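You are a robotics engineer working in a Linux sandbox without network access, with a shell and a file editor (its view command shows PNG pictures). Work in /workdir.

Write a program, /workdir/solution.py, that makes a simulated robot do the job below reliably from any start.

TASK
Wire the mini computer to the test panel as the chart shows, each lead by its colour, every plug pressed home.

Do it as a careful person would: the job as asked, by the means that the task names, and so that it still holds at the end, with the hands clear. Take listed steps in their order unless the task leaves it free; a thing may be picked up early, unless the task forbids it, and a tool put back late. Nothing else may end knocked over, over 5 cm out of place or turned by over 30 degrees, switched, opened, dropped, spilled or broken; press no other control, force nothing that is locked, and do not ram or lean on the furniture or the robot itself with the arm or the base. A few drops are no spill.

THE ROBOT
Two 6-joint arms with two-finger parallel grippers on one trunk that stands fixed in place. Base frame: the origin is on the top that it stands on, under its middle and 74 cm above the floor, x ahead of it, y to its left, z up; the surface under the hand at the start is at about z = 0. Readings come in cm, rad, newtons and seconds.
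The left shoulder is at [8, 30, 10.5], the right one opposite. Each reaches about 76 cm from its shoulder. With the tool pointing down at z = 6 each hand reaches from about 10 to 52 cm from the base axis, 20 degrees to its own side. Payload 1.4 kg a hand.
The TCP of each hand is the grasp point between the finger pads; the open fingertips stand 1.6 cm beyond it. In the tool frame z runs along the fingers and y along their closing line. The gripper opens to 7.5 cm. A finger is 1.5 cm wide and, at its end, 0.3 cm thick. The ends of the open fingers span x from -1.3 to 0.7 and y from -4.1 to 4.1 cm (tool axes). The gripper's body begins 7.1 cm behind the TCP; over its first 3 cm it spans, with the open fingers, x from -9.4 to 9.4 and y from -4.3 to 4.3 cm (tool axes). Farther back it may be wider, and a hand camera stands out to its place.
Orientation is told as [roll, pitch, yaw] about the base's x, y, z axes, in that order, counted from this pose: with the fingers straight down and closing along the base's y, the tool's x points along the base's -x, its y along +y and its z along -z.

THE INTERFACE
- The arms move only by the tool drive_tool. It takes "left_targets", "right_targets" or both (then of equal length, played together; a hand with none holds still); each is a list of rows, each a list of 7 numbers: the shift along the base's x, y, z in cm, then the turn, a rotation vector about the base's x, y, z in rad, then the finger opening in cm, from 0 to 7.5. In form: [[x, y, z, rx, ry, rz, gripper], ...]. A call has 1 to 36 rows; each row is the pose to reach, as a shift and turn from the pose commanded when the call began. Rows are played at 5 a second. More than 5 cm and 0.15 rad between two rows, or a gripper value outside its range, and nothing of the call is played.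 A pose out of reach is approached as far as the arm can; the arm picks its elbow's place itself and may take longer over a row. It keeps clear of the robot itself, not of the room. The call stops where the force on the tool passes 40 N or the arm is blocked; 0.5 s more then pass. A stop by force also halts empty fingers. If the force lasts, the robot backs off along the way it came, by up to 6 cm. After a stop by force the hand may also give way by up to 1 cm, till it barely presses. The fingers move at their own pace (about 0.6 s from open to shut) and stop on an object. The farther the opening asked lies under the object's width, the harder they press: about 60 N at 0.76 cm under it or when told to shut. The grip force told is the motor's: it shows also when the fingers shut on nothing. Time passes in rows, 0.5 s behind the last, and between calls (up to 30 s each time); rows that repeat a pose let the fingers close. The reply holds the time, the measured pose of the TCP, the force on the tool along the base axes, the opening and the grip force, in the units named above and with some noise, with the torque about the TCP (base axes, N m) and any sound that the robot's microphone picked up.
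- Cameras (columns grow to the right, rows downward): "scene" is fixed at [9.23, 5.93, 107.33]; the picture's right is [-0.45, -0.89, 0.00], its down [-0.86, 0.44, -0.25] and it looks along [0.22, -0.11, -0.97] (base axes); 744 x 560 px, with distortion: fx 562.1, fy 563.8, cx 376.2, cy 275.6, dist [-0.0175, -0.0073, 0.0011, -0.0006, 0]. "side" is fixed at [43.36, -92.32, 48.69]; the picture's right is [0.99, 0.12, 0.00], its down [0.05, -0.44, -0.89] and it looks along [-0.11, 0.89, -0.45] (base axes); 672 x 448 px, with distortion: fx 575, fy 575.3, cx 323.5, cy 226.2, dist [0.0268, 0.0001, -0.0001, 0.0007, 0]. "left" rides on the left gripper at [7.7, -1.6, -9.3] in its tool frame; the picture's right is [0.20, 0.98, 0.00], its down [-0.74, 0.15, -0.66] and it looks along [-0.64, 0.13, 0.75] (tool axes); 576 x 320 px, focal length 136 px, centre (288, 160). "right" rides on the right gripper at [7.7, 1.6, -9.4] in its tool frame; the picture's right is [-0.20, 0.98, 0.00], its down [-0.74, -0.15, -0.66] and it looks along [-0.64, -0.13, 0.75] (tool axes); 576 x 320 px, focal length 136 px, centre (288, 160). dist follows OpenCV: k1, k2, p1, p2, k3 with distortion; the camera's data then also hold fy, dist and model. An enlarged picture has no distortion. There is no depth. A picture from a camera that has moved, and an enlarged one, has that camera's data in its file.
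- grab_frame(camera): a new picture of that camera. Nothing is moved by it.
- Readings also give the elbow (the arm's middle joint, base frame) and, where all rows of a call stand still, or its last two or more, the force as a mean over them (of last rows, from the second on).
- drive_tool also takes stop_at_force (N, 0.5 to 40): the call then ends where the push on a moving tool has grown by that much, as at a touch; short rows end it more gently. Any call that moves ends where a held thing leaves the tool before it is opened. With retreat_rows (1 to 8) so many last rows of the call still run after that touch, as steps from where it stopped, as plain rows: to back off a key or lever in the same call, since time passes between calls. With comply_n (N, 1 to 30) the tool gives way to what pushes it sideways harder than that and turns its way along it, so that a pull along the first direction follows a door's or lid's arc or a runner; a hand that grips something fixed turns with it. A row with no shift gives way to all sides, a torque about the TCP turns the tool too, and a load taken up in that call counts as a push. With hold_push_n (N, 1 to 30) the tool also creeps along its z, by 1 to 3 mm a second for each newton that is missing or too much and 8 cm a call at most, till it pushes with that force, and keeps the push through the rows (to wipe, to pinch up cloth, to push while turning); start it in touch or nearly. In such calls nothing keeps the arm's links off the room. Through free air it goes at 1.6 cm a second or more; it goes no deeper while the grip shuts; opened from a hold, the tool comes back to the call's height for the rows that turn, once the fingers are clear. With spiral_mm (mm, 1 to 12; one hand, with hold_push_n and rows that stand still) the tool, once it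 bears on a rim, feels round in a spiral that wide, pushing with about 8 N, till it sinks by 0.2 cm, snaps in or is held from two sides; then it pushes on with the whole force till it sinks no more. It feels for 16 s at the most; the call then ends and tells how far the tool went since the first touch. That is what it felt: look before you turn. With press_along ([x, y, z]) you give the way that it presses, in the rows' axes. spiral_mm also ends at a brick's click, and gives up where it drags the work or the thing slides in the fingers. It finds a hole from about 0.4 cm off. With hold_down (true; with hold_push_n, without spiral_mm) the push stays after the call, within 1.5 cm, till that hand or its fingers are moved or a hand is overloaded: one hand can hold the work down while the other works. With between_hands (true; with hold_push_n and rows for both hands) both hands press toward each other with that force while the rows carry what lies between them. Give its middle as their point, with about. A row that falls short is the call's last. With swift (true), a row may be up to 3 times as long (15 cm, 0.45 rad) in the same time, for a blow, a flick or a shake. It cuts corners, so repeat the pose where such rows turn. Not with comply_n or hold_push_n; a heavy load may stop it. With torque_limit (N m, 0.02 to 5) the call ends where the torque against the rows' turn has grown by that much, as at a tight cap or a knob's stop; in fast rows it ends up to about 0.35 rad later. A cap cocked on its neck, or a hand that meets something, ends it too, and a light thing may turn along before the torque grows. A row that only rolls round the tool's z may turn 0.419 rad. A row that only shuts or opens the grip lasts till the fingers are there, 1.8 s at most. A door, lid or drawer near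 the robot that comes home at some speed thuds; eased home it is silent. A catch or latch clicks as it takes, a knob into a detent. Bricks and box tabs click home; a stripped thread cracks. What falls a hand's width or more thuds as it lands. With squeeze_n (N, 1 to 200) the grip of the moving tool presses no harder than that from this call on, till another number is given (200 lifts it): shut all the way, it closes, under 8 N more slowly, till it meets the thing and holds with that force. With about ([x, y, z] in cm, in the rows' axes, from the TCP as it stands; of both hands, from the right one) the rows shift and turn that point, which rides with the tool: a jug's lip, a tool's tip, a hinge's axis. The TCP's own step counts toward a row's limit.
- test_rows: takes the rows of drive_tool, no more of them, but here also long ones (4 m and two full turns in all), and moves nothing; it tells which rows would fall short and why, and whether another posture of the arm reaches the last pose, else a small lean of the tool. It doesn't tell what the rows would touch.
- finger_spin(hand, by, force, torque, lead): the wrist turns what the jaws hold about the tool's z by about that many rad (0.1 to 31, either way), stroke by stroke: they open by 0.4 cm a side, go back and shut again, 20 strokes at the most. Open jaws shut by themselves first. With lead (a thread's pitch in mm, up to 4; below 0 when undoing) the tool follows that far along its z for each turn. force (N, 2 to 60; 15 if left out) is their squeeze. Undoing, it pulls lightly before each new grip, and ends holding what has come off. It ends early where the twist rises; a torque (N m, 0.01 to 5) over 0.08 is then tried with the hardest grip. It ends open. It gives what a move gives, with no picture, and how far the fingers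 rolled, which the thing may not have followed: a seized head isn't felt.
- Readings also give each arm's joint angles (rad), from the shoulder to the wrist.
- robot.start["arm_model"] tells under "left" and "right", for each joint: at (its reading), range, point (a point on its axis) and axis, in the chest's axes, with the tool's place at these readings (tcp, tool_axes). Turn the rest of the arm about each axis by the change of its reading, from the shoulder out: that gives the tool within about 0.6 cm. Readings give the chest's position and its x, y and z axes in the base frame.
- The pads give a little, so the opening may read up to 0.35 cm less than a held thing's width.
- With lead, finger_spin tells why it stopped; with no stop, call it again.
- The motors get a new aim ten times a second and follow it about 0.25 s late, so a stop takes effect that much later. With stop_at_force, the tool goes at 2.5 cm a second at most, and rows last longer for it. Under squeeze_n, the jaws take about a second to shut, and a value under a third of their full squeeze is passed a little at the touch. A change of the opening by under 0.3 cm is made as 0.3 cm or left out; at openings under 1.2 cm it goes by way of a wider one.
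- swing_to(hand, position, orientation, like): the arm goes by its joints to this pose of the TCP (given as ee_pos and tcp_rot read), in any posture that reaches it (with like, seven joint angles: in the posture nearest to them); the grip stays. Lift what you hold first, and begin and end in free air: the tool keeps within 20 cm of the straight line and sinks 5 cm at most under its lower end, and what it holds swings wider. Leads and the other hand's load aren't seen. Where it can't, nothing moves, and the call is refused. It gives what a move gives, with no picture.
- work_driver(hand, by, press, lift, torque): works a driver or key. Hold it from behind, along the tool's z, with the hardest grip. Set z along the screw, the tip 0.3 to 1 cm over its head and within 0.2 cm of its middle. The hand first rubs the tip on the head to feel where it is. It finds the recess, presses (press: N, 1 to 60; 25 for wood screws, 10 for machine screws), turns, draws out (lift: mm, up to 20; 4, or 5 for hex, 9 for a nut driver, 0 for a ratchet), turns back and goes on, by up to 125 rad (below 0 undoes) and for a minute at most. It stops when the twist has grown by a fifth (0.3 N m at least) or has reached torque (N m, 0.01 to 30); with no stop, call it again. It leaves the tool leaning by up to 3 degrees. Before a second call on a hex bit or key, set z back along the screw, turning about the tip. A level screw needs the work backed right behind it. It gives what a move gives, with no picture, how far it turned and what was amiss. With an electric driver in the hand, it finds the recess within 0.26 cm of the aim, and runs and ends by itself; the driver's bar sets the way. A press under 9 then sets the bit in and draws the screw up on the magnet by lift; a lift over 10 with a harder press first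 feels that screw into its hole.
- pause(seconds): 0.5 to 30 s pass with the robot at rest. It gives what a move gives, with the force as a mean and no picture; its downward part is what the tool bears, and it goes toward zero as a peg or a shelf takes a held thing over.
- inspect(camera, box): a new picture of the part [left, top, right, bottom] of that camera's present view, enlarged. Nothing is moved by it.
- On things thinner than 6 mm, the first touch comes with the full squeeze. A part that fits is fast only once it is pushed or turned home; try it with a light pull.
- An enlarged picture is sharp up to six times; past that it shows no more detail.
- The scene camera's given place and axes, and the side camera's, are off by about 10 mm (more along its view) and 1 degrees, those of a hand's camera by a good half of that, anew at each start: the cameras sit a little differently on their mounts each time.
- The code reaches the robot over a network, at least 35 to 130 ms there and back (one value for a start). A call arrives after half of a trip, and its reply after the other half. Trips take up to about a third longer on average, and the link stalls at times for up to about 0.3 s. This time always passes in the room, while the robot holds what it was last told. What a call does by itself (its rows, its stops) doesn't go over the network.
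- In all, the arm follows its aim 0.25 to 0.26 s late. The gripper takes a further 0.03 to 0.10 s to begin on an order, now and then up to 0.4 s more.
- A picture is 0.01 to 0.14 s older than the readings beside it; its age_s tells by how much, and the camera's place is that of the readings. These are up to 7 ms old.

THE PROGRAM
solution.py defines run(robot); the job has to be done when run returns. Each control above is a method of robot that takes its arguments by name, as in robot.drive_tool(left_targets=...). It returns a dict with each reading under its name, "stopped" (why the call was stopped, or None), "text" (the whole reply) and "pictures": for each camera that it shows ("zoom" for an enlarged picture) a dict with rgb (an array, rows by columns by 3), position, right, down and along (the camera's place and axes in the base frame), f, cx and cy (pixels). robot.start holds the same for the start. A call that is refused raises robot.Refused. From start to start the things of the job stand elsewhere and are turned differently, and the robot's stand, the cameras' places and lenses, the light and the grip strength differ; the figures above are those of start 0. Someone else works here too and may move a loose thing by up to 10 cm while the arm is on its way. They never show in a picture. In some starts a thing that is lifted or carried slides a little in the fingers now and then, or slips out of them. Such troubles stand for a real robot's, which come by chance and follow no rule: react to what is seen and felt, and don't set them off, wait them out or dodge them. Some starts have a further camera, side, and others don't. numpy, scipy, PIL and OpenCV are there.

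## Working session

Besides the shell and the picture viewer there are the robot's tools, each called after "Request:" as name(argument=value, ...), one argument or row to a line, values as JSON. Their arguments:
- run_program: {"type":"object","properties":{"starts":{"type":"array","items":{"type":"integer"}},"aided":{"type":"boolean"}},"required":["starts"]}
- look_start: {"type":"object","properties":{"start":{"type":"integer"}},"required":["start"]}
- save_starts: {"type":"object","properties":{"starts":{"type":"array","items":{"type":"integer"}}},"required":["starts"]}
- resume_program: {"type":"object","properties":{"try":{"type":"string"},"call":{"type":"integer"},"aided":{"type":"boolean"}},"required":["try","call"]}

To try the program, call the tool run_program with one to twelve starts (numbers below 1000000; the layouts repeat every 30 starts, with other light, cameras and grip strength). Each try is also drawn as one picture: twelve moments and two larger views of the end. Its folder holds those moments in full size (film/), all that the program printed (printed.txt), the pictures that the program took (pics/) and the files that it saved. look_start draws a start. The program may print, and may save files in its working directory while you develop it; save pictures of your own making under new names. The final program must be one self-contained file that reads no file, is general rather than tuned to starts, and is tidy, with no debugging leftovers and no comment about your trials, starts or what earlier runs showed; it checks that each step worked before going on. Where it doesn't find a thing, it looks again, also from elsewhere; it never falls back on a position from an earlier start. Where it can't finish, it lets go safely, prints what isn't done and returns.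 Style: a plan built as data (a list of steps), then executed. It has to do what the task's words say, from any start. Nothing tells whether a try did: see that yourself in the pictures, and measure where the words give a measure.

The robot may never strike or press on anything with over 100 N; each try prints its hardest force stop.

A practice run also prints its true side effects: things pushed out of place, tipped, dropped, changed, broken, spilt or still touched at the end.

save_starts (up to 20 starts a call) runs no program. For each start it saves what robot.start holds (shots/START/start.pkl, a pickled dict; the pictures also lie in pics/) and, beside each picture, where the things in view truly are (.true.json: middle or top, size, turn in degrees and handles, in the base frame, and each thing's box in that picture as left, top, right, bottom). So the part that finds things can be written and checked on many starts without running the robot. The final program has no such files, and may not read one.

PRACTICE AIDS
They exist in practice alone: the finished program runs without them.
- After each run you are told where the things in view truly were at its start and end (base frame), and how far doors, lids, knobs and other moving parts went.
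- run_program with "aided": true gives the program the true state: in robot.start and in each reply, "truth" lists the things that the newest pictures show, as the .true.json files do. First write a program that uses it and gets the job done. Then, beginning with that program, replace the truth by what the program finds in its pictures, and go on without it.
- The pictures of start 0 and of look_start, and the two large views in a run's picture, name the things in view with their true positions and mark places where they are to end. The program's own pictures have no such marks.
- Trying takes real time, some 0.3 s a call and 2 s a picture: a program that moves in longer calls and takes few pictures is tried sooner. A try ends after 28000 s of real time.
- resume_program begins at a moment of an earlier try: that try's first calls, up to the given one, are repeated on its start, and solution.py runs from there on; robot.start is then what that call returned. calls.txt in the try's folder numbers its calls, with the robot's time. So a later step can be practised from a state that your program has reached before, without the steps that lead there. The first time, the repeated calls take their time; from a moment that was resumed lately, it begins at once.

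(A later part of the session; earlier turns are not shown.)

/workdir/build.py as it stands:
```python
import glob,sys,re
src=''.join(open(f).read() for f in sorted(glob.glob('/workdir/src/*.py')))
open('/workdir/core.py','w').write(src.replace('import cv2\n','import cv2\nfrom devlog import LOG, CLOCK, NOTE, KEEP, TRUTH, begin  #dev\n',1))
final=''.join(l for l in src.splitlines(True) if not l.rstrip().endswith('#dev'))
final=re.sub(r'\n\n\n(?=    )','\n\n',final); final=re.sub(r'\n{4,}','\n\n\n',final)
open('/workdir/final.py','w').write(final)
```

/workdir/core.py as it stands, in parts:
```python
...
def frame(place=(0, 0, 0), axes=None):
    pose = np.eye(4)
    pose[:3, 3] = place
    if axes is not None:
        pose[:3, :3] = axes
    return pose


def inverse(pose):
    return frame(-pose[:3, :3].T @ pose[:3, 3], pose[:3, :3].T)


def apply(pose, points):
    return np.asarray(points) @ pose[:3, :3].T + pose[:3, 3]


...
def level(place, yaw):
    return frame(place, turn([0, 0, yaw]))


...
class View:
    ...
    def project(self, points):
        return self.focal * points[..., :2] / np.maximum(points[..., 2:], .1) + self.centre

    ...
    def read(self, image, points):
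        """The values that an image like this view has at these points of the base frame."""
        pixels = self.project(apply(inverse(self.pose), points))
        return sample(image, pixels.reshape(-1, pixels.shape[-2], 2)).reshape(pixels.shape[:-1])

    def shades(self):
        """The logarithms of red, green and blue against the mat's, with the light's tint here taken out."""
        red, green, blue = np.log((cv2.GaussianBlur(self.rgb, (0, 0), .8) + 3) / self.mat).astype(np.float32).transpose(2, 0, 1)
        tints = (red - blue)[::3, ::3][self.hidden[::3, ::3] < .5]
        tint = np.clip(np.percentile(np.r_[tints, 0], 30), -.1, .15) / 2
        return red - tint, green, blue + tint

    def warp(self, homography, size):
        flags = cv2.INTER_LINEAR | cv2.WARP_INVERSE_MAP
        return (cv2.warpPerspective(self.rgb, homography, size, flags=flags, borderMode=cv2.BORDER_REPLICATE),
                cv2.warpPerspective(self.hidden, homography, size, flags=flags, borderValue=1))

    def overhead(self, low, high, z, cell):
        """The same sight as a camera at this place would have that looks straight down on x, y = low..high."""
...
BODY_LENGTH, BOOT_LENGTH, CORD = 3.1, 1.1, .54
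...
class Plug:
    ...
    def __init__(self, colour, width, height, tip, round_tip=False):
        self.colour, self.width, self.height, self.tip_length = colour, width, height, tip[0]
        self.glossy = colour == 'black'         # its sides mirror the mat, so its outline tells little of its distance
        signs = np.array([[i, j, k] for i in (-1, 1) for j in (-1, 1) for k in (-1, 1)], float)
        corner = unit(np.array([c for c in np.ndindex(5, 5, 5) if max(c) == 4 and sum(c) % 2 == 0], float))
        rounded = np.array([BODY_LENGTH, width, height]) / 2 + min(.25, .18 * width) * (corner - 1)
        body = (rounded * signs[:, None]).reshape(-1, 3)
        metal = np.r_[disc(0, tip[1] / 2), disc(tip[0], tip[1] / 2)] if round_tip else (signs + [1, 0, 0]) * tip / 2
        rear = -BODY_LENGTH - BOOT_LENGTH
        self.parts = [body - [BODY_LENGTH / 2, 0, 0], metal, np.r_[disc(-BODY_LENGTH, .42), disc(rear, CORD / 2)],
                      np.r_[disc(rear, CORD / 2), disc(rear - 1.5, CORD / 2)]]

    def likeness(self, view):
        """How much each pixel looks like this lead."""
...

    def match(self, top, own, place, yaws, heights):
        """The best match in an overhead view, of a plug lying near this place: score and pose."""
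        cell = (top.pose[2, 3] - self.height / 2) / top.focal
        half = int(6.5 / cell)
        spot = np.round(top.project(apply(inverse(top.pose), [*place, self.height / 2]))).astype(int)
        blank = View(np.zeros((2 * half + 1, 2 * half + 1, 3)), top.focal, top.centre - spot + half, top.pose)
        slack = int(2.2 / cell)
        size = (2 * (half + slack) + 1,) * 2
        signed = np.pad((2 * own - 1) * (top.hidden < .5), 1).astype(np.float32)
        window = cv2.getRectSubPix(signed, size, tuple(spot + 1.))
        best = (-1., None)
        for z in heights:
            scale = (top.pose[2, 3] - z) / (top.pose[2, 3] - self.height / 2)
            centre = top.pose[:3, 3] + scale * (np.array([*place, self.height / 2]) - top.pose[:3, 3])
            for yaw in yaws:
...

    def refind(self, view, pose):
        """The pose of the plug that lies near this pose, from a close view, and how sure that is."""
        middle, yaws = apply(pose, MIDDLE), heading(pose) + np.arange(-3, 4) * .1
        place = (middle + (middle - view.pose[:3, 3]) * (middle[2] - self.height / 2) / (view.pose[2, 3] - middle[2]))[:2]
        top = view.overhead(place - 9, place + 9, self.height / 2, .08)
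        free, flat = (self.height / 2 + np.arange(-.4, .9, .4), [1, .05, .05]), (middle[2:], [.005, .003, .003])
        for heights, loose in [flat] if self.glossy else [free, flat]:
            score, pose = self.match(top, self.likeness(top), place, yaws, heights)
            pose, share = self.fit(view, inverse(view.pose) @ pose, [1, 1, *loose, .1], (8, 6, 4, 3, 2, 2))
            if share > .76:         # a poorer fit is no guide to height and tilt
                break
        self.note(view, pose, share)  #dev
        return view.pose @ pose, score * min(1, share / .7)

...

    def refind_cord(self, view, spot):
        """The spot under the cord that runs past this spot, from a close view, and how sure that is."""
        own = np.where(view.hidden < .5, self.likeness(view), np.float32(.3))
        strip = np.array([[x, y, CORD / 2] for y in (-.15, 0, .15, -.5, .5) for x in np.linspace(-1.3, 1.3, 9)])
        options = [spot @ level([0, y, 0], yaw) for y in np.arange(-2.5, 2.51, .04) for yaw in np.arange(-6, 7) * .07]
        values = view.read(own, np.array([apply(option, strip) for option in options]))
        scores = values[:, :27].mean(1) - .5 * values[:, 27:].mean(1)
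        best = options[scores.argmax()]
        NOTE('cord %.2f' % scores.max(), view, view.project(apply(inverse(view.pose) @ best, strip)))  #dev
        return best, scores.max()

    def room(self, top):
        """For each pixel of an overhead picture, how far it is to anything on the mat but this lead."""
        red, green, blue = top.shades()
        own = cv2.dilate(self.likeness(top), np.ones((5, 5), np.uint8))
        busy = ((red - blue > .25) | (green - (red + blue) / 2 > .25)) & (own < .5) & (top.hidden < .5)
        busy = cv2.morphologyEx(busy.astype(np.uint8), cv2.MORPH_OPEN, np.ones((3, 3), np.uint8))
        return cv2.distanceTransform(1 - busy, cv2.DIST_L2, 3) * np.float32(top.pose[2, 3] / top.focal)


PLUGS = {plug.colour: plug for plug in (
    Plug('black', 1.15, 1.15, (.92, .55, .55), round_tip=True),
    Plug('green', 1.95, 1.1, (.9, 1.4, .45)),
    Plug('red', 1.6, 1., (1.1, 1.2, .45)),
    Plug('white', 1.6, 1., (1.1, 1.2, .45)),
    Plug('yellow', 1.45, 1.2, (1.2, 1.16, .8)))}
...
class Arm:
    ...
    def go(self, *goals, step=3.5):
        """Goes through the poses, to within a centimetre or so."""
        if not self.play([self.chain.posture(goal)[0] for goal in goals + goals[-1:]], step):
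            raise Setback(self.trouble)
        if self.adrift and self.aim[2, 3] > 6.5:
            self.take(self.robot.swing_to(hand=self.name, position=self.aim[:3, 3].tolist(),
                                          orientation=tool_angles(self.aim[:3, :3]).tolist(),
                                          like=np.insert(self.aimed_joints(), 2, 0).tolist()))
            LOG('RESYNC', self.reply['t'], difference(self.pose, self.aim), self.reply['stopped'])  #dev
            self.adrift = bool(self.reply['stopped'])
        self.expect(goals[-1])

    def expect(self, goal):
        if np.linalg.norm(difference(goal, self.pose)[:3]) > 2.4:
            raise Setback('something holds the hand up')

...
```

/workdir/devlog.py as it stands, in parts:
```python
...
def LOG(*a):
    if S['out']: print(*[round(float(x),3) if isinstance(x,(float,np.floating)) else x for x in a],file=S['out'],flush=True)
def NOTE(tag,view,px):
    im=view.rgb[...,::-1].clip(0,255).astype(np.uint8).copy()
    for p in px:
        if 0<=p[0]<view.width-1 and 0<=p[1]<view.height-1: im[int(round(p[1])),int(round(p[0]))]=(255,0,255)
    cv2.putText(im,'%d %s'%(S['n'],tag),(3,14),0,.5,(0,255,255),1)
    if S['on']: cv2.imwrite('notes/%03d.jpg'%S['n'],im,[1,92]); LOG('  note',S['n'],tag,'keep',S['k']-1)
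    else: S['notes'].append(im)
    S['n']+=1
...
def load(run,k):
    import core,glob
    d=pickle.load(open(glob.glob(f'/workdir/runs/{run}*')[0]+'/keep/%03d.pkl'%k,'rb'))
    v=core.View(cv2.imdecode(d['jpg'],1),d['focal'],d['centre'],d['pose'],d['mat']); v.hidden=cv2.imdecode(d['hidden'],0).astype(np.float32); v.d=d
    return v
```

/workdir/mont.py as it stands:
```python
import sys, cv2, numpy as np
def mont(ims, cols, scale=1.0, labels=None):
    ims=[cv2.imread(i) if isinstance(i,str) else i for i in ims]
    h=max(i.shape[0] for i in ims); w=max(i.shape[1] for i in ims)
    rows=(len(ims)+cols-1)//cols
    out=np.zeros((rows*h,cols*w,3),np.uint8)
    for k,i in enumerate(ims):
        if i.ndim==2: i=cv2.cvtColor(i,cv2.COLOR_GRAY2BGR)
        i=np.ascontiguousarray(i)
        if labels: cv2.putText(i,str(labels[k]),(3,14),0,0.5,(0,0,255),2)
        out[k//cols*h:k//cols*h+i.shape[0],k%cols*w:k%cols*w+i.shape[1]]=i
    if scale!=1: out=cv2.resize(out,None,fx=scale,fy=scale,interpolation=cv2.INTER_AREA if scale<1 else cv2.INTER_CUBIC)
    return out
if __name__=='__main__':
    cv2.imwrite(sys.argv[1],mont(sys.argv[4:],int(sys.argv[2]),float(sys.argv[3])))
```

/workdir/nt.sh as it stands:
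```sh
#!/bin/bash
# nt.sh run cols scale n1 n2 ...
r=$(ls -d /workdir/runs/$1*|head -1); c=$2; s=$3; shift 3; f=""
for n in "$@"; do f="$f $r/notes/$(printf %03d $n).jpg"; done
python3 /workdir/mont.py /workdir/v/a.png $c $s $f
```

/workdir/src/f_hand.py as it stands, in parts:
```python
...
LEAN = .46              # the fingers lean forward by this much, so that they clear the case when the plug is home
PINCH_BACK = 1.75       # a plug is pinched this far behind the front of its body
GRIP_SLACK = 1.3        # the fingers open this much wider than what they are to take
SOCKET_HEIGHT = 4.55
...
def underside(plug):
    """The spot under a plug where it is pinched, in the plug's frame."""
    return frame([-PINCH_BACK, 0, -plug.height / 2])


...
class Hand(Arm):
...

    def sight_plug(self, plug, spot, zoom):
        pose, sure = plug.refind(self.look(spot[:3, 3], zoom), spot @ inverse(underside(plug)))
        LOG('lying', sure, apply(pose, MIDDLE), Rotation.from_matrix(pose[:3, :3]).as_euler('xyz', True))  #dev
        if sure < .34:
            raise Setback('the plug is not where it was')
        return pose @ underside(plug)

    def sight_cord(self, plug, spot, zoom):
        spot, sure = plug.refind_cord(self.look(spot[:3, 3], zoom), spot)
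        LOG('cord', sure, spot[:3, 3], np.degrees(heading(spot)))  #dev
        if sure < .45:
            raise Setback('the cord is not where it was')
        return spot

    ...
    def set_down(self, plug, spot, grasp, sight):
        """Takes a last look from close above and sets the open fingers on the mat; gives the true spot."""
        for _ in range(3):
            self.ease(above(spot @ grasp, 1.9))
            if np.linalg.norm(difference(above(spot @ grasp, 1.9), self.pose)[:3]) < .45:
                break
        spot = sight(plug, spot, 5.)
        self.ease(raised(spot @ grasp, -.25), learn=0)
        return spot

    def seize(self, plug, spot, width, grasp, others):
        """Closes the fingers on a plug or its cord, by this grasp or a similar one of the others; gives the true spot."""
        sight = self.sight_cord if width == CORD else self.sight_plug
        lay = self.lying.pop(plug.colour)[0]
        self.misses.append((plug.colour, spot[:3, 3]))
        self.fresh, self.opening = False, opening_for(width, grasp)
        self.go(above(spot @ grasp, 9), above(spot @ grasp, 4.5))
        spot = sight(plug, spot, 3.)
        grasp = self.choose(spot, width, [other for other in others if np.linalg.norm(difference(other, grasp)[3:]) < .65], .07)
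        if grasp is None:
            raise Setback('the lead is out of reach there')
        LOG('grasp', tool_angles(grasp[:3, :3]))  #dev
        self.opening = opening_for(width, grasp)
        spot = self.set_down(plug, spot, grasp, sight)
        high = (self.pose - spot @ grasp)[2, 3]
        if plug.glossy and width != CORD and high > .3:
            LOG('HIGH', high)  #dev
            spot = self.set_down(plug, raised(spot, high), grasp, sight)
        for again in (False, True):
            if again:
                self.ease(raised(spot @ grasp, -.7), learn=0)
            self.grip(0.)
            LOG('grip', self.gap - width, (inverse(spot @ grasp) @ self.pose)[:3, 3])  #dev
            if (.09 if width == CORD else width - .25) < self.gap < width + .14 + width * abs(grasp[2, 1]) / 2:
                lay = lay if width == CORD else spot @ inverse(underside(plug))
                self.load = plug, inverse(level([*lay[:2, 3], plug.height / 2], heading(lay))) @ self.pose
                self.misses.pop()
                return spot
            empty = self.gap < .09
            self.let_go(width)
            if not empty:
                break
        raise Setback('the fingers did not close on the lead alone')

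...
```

View /workdir/v/a.png

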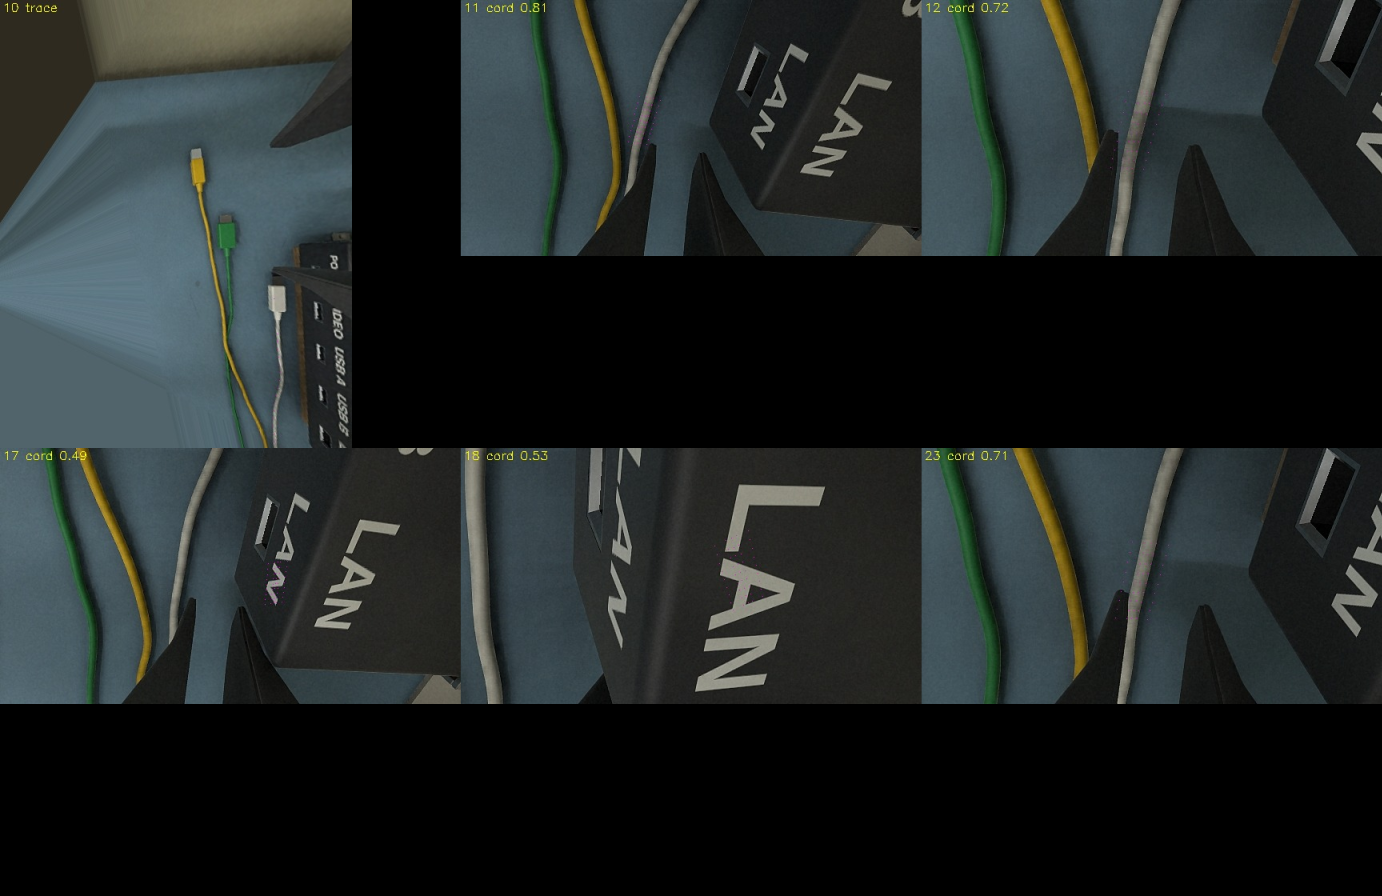

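```bash
cd /workdir; f=$(ls runs/023_start50*/out.txt); awk '/STEP left plug the red/,/DONE red/' $f | cut -c1-170 | grep -E "note|SHIFT|cord|SETB" | head -20; f=$(ls runs/023_start48*/out.txt); awk '/STEP right make room at the green/,/DONE green/' $f | cut -c1-170 | grep -E "note|SHIFT|^cord|SETB|^lying|^grip|^grasp" | grep -v "survey\|face" | head -50; grep -h "^grip" runs/02[0-3]*/out.txt | awk '$2<-0.25{print $2}' | sort -n | uniq -c
```

```text
  note 53 survey keep 52
  note 54 survey keep 53
  note 55 trace keep 53
SHIFT red 1 6.154
  note 56 cord 0.43 keep 54
cord 0.43 [9.89 7.85 0.  ] 100.886
SETBACK the cord is not where it was
  note 57 survey keep 55
  note 58 survey keep 56
  note 59 trace keep 56
SHIFT red 4 8.594
  note 60 cord 0.26 keep 57
cord 0.263 [10.6   4.74  0.  ] 81.406
SETBACK the cord is not where it was
  note 61 survey keep 58
  note 62 survey keep 59
  note 63 trace keep 59
SHIFT red 0 1.779
  note 64 plug red 0.98 keep 60
  note 65 plug red 0.87 keep 61
  note 55 trace keep 51
SHIFT green 11 4.67
  note 56 cord 0.85 keep 52
cord 0.853 [ 38.   -11.06   0.  ] -70.623
grasp [0.   0.23 3.14]
  note 57 cord 0.90 keep 53
cord 0.899 [ 37.83 -11.12   0.  ] -70.623
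grip -0.33 [ 0.03 -0.11 -0.17]
  note 61 trace keep 56
SHIFT green 0 2.941
  note 62 plug green 0.21 keep 57
lying 0.177 [ 35.74 -23.81   0.55] [  0.    -0.   -40.89]
SETBACK the plug is not where it was
  note 67 trace keep 61
SHIFT green 1 1.525
  note 68 cord 0.84 keep 62
cord 0.835 [ 31.91 -21.66   0.  ] -31.146
grasp [0.   0.46 3.14]
  note 69 cord 0.91 keep 63
cord 0.91 [ 31.77 -21.88   0.  ] -35.157
grip -0.33 [ 0.1  -0.11 -0.21]
  note 73 plug white 0.91 keep 67
lying 0.779 [ 31.34 -37.5    0.67] [  0.98   0.12 -92.5 ]
grasp [ 0.   -0.46  0.  ]
  note 74 plug white 0.96 keep 68
lying 0.518 [ 31.24 -37.42   0.6 ] [  1.5   -0.37 -92.42]
grip -0.11 [-0.04  0.3   0.03]
  note 75 plug white 0.81 keep 69
  note 78 plug green 0.45 keep 72
lying 0.559 [ 25.67 -15.07   0.55] [ -0.01  -0.07 -10.03]
grasp [ 0.   -0.46  0.  ]
  note 79 plug green 0.31 keep 73
lying 0.363 [ 25.9  -15.46   0.55] [  0.02  -0.11 -10.85]
grip 0.15 [-0.37  0.59 -0.36]
SETBACK the fingers did not close on the lead alone
  note 82 trace keep 75
SHIFT green 4 1.689
  note 83 cord 0.91 keep 76
cord 0.911 [ 18.83 -13.56   0.  ] -22.918
grasp [0. 0. 0.]
  note 84 cord 0.94 keep 77
cord 0.942 [ 18.78 -13.69   0.  ] -22.918
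grip -0.33 [-0.16  0.69 -0.54]
  note 87 plug green 0.99 keep 80
lying 0.803 [35.08 -5.36  1.12] [2.8  2.71 8.9 ]
grasp [ 0.   -0.46  0.  ]
  note 88 plug green 0.54 keep 81
lying 0.665 [34.72 -5.62  1.11] [0.06 1.37 8.79]
grip -0.06 [0.02 0.11 0.13]
  note 89 plug green 0.87 keep 82
      7 -1.45
     12 -0.54
      2 -0.41
      1 -0.38
      1 -0.37
      2 -0.36
      2 -0.35
      5 -0.34
      6 -0.33
      2 -0.32
      1 -0.31
      3 -0.3
      1 -0.27
```

```bash
cd /workdir; ./nt.sh 023_start50 3 0.8 55 56 60; cp v/a.png v/b.png; ./nt.sh 023_start48 3 0.8 61 62 67 78 79 88; python3 -c "
import cv2,numpy as np
a=cv2.imread('v/a.png');b=cv2.imread('v/b.png');w=max(a.shape[1],b.shape[1])
p=lambda i:np.pad(i,((0,0),(0,w-i.shape[1]),(0,0)))
cv2.imwrite('v/a.png',np.vstack([p(b),p(a)]))"
```

```text
(no output)
```

View /workdir/v/a.png

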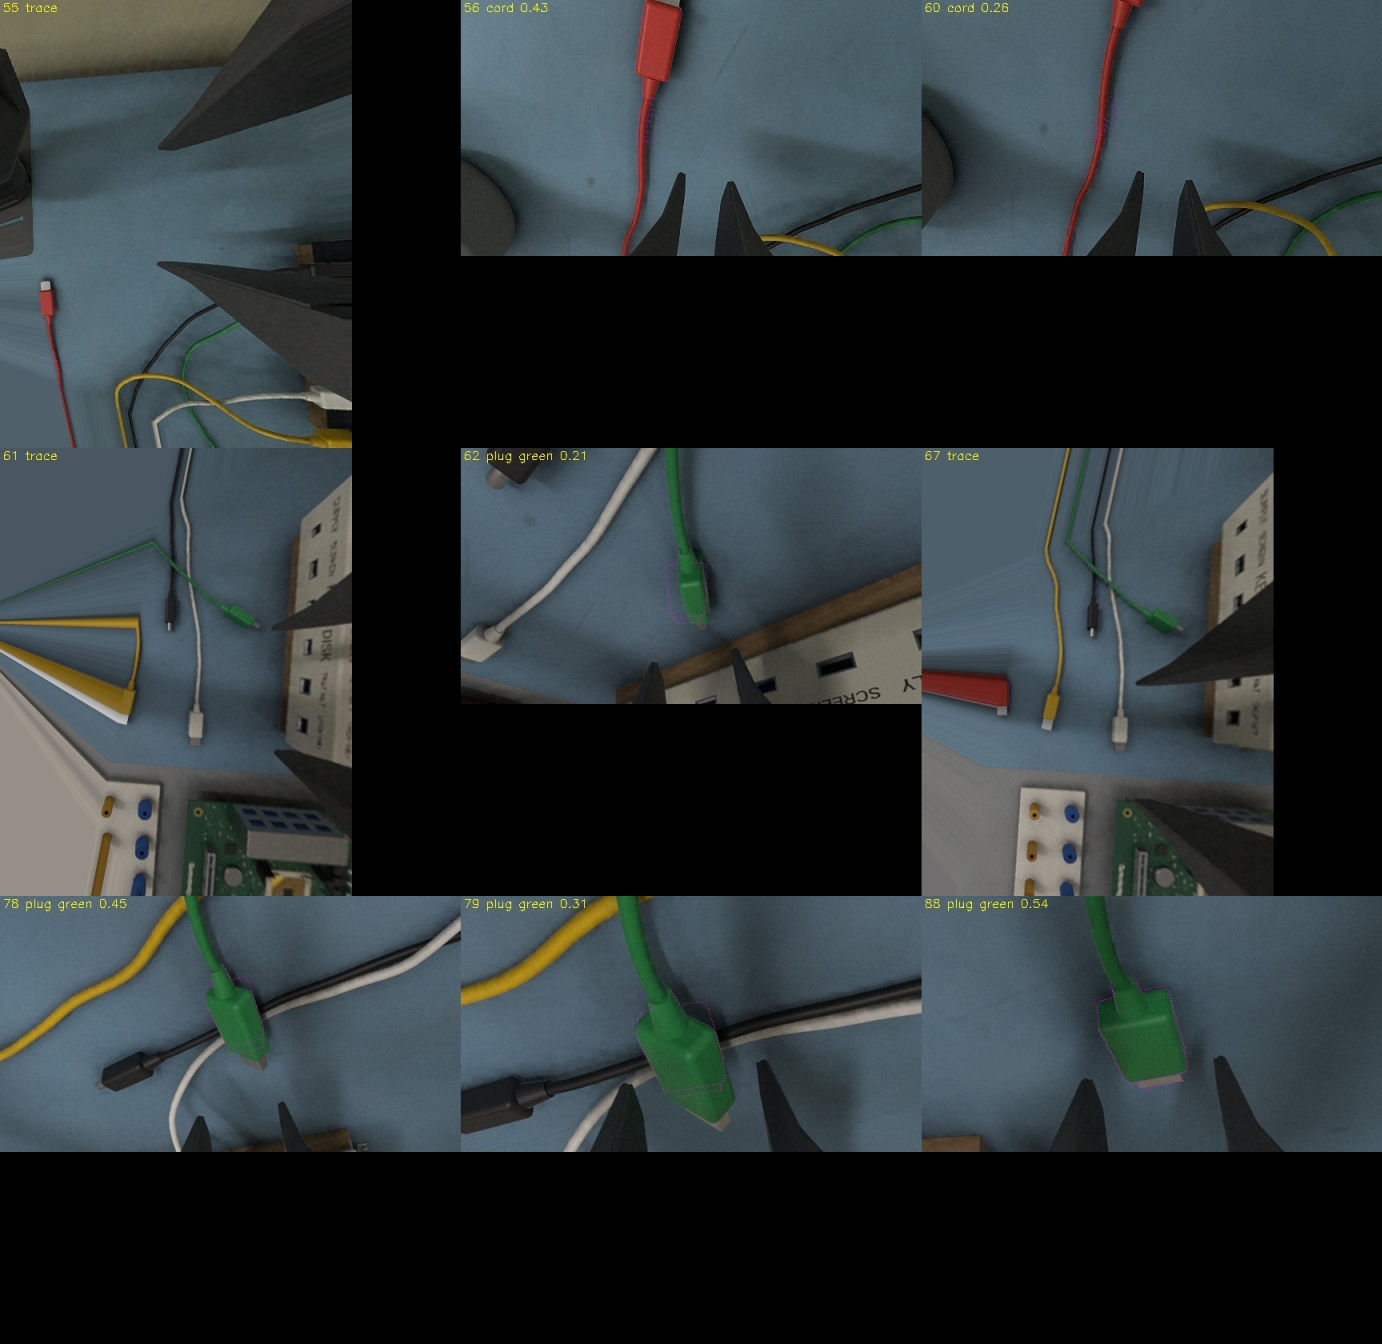

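```bash
cd /workdir; cat > t17.py <<'E'
import core,devlog,cv2,numpy as np
from core import *
ims=[]
for k in (11,12):
    v=devlog.load('023_start50',k); m=22.6
    top=v.overhead([6,m-28],[50,m+28],.5,.1)
    r=PLUGS['white'].room(top)
    im=top.rgb[...,::-1].copy(); im[top.hidden>.5]*=.4
    ims+= [im, cv2.cvtColor(np.clip(r*50,0,255),cv2.COLOR_GRAY2BGR)]
cv2.imwrite('v/a.png',np.hstack(ims)[200:])
E
python3 t17.py
```

```text
[ WARN:0@0.384] global loadsave.cpp:1063 imwrite_ Unsupported depth image for selected encoder is fallbacked to CV_8U.
```

View /workdir/v/a.png

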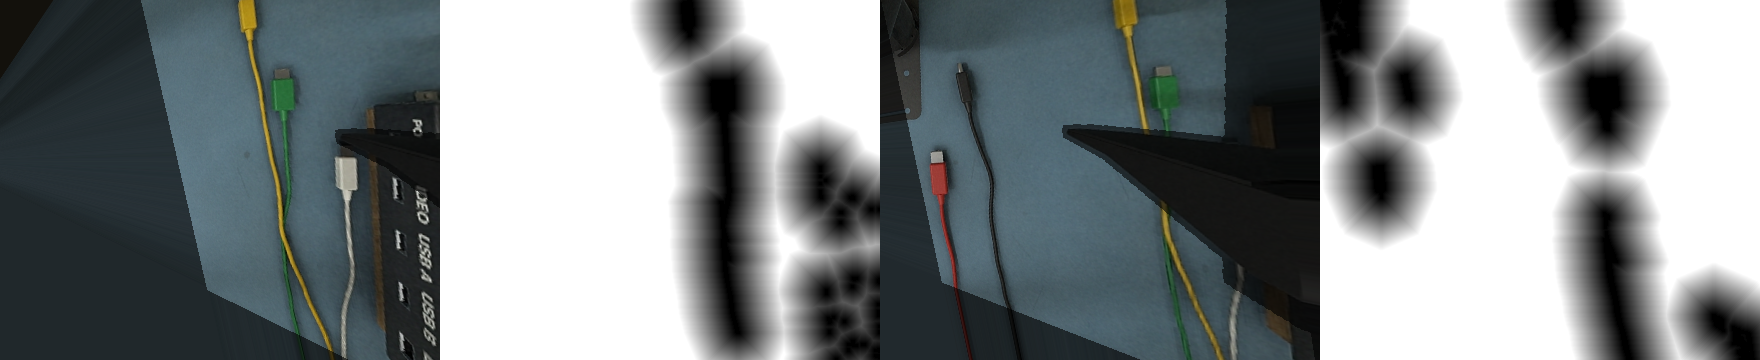

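```bash
cd /workdir; python3 - <<'E'
import re
def sub(p,a,b,n=1):
    s=open(p).read(); assert s.count(a)>=1,(p,a); open(p,'w').write(s.replace(a,b) if n==0 else s.replace(a,b,n))
b,c,e,f='src/b_view.py','src/c_plug.py','src/e_arm.py','src/f_hand.py'
sub(b,'''    def warp(self, homography''','''    def bare(self):
        """Which pixels show the mat."""
        red, green, blue = self.shades()
        return np.float32((red - blue < .25) & (green - (red + blue) / 2 < .25) & (blue > -.8))

    def warp(self, homography''')
sub(c,'''        red, green, blue = top.shades()
        own = cv2.dilate(self.likeness(top), np.ones((5, 5), np.uint8))
        busy = ((red - blue > .25) | (green - (red + blue) / 2 > .25)) & (own < .5) & (top.hidden < .5)
        busy = cv2.morphologyEx(busy.astype(np.uint8), cv2.MORPH_OPEN, np.ones((3, 3), np.uint8))
''','''        square = np.ones((3, 3), np.uint8)
        own = cv2.dilate(cv2.erode(self.likeness(top), square), square, iterations=3)
        busy = cv2.morphologyEx(np.uint8((top.bare() < .5) & (own < .4) & (top.hidden < .5)), cv2.MORPH_OPEN, square)
''')
sub(c,'def match(self, top, own, place, yaws, heights):','def match(self, top, own, place, yaws, heights, reach=2.2):')
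sub(c,'slack = int(2.2 / cell)','slack = int(reach / cell)')
sub(c,'def refind(self, view, pose):','def refind(self, view, pose, reach):')
sub(c,'The pose of the plug that lies near this pose,','The pose of the plug that lies within reach of this pose,')
sub(c,'top = view.overhead(place - 9, place + 9, self.height / 2, .08)','top = view.overhead(place - 7 - reach, place + 7 + reach, self.height / 2, .08)')
sub(c,'place, yaws, heights)\n            pose, share','place, yaws, heights, reach)\n            pose, share')
s=open(c).read()
old=s[s.index('    def refind_cord'):s.index('    def room')]
sub(c,old,'''    def refind_cord(self, view, spot, reach):
        """The spot under the cord that runs past this spot within reach, from a close view, and how sure that is."""
        own = np.where(view.hidden < .5, self.likeness(view), np.float32(.3))
        strip = np.array([[x, y, CORD / 2] for y in (-.15, 0, .15, -.5, .5) for x in np.linspace(-1.3, 1.3, 9)])
        options = [spot @ level([0, y, 0], yaw) for y in np.arange(-reach, reach, .04) for yaw in np.arange(-6, 7) * .07]
        points = np.array([apply(option, strip) for option in options])
        values, on_mat = view.read(own, points), view.read(view.bare(), points[:, 27:]).mean(1)
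        scores = (values[:, :27].mean(1) - .5 * values[:, 27:].mean(1)) * np.minimum(3 * on_mat, 1)
        best = options[scores.argmax()]
        NOTE('cord %.2f' % scores.max(), view, view.project(apply(inverse(view.pose) @ best, strip)))  #dev
        return best, scores.max()

''')
sub(c,"        self.glossy = colour == 'black'         # its sides mirror the mat, so its outline tells little of its distance\n",
"        self.glossy = colour == 'black'         # its sides mirror the mat, so its outline tells little of its distance\n        self.pinch_back = 1.95 if self.glossy else 1.75     # it is pinched this far behind the front of its body\n")
sub(f,"PINCH_BACK = 1.75       # a plug is pinched this far behind the front of its body\n","")
sub(f,"frame([-PINCH_BACK, 0,","frame([-plug.pinch_back, 0,")
sub(f,'def sight_plug(self, plug, spot, zoom):','def sight_plug(self, plug, spot, zoom, reach):')
sub(f,'spot @ inverse(underside(plug)))\n        LOG','spot @ inverse(underside(plug)), reach)\n        LOG')
sub(f,'def sight_cord(self, plug, spot, zoom):','def sight_cord(self, plug, spot, zoom, reach):')
sub(f,'zoom), spot)\n','zoom), spot, reach)\n')
sub(f,'spot = sight(plug, spot, 5.)','spot = sight(plug, spot, 5., 1.4)')
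sub(f,'spot = sight(plug, spot, 3.)','spot = sight(plug, spot, 3., 4.)')
sub(f,"            if (.09 if width == CORD else width - .25) < self.gap <","            least = (.09 if again else .16) if width == CORD else width - .25\n            if least < self.gap <")
sub(f,"            empty = self.gap < .09\n","            empty = self.gap < .16\n")
sub(e,"        self.expect(goals[-1])\n","        self.expect(self.aim)\n")
E
python3 build.py; python3 t17.py; cat > t18.py <<'E'
import core,devlog,cv2,numpy as np,glob,re
from core import *
for run in sorted(glob.glob('runs/02[1-3]*')):
    L=open(run+'/out.txt').read().splitlines(); col=None
    for i,l in enumerate(L):
        if l.startswith('SHIFT'): col=l.split()[1]; first=True
        m=re.match(r'  note (\d+) cord (\S+) keep (\d+)',l)
        if m:
            n=[float(x) for x in re.findall(r'-?\d+\.?\d*',L[i+1])]
            v=devlog.load(run[5:],int(m[3])); spot=level([n[1],n[2],0],np.radians(n[4]))
            b,s=PLUGS[col].refind_cord(v,spot,4 if first else 1.4); first=False
            print(run[5:],m[1],col,'old %.2f new %.2f moved %.2f'%(n[0],s,(inverse(spot)@b)[1,3]))
E
python3 t18.py
```

```text
021_start0 28 red old 0.94 new 0.93 moved 0.00
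021_start0 29 red old 0.93 new 0.93 moved 0.00
022_start18 18 green old 0.73 new 0.73 moved 0.00
022_start18 19 green old 0.79 new 0.79 moved 0.00
022_start18 39 red old 0.87 new 0.87 moved 0.00
022_start18 40 red old 0.89 new 0.89 moved 0.00
022_start18 47 red old 0.91 new 0.91 moved -0.04
022_start18 48 red old 0.94 new 0.94 moved 0.00
022_start18 58 green old 0.63 new 0.63 moved 0.00
022_start18 59 green old 0.79 new 0.79 moved 0.04
022_start18 64 green old 0.69 new 0.69 moved 0.00
022_start18 65 green old 0.79 new 0.79 moved 0.00
022_start18 69 green old 0.80 new 0.79 moved 0.00
022_start18 70 green old 0.82 new 0.82 moved 0.00
022_start18 90 red old 0.65 new 0.65 moved 0.00
022_start18 91 red old 0.93 new 0.93 moved 0.00
022_start18 95 red old 0.89 new 0.89 moved 0.00
022_start18 96 red old 0.95 new 0.96 moved 0.00
022_start18 100 red old 0.92 new 0.93 moved 0.00
022_start18 101 red old 0.93 new 0.94 moved 0.00
022_start4 18 green old 0.83 new 0.84 moved 0.04
022_start4 19 green old 0.85 new 0.84 moved 0.00
022_start4 24 green old 0.80 new 0.80 moved 0.00
022_start4 25 green old 0.73 new 0.73 moved 0.00
022_start4 83 red old 0.53 new 0.53 moved 0.00
022_start4 84 red old 0.96 new 0.96 moved 0.00
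022_start4 135 black old 0.73 new 0.73 moved 0.00
022_start4 136 black old 0.93 new 0.94 moved 0.00
022_start4 140 black old 0.70 new 0.70 moved 0.00
022_start4 141 black old 0.88 new 0.88 moved 0.00
022_start4 163 red old 0.74 new 0.74 moved 0.00
022_start4 164 red old 0.91 new 0.91 moved 0.00
022_start4 168 red old 0.99 new 0.99 moved 0.00
022_start4 169 red old 1.00 new 1.00 moved 0.00
022_start9 48 red old 0.94 new 0.94 moved 0.00
022_start9 49 red old 0.98 new 0.98 moved 0.00
022_start9 65 white old 0.91 new 0.91 moved 0.00
022_start9 66 white old 0.78 new 0.78 moved 0.00
023_start34 47 red old 0.47 new 0.47 moved 0.00
023_start34 48 red old 0.97 new 0.97 moved 0.00
023_start34 91 black old 0.56 new 0.57 moved 0.00
023_start34 92 black old 0.76 new 0.76 moved 0.00
023_start34 109 red old 0.88 new 0.88 moved 0.00
023_start34 110 red old 0.93 new 0.92 moved -0.04
023_start48 38 red old 0.91 new 0.91 moved -0.04
023_start48 39 red old 0.96 new 0.95 moved -0.04
023_start48 56 green old 0.85 new 0.85 moved 0.00
023_start48 57 green old 0.90 new 0.89 moved 0.00
023_start48 68 green old 0.83 new 0.84 moved 0.00
023_start48 69 green old 0.91 new 0.91 moved 0.00
023_start48 83 green old 0.91 new 0.91 moved 0.00
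023_start48 84 green old 0.94 new 0.95 moved 0.00
023_start48 101 red old 0.79 new 0.78 moved 0.00
023_start48 102 red old 0.91 new 0.91 moved 0.00
023_start48 106 red old 0.54 new 0.54 moved 0.00
023_start48 107 red old 0.92 new 0.93 moved 0.00
023_start50 11 white old 0.81 new 0.81 moved 0.04
023_start50 12 white old 0.72 new 0.72 moved 0.00
023_start50 17 white old 0.49 new 0.07 moved 2.00
023_start50 18 white old 0.53 new 0.15 moved -0.12
023_start50 22 white old 0.82 new 0.82 moved 0.00
023_start50 23 white old 0.71 new 0.71 moved 0.00
023_start50 43 black old 0.73 new 0.73 moved 0.00
023_start50 44 black old 0.91 new 0.90 moved 0.00
023_start50 56 red old 0.43 new 0.95 moved 0.24
023_start50 60 red old 0.26 new 0.96 moved 0.32
023_start50 88 white old 0.90 new 0.90 moved 0.00
023_start50 89 white old 0.79 new 0.79 moved 0.00[ WARN:0@0.298] global loadsave.cpp:1063 imwrite_ Unsupported depth image for selected encoder is fallbacked to CV_8U.
```

View /workdir/v/a.png

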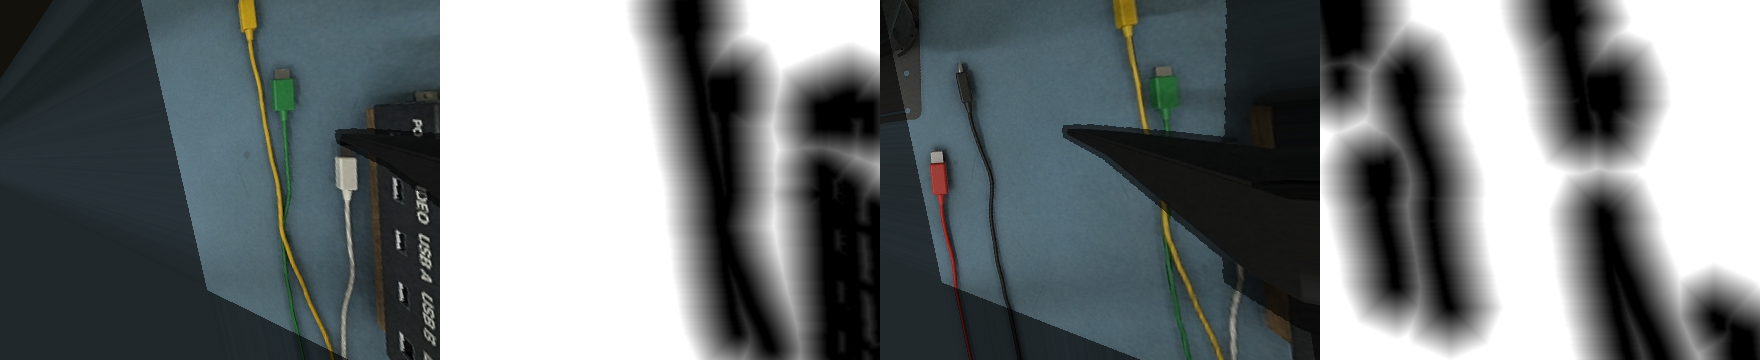

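```bash
cd /workdir; sed -i 's/if sure < .45:/if sure < .35:/' src/f_hand.py; python3 build.py; python3 -c "import core"
```

```text
(no output)
```

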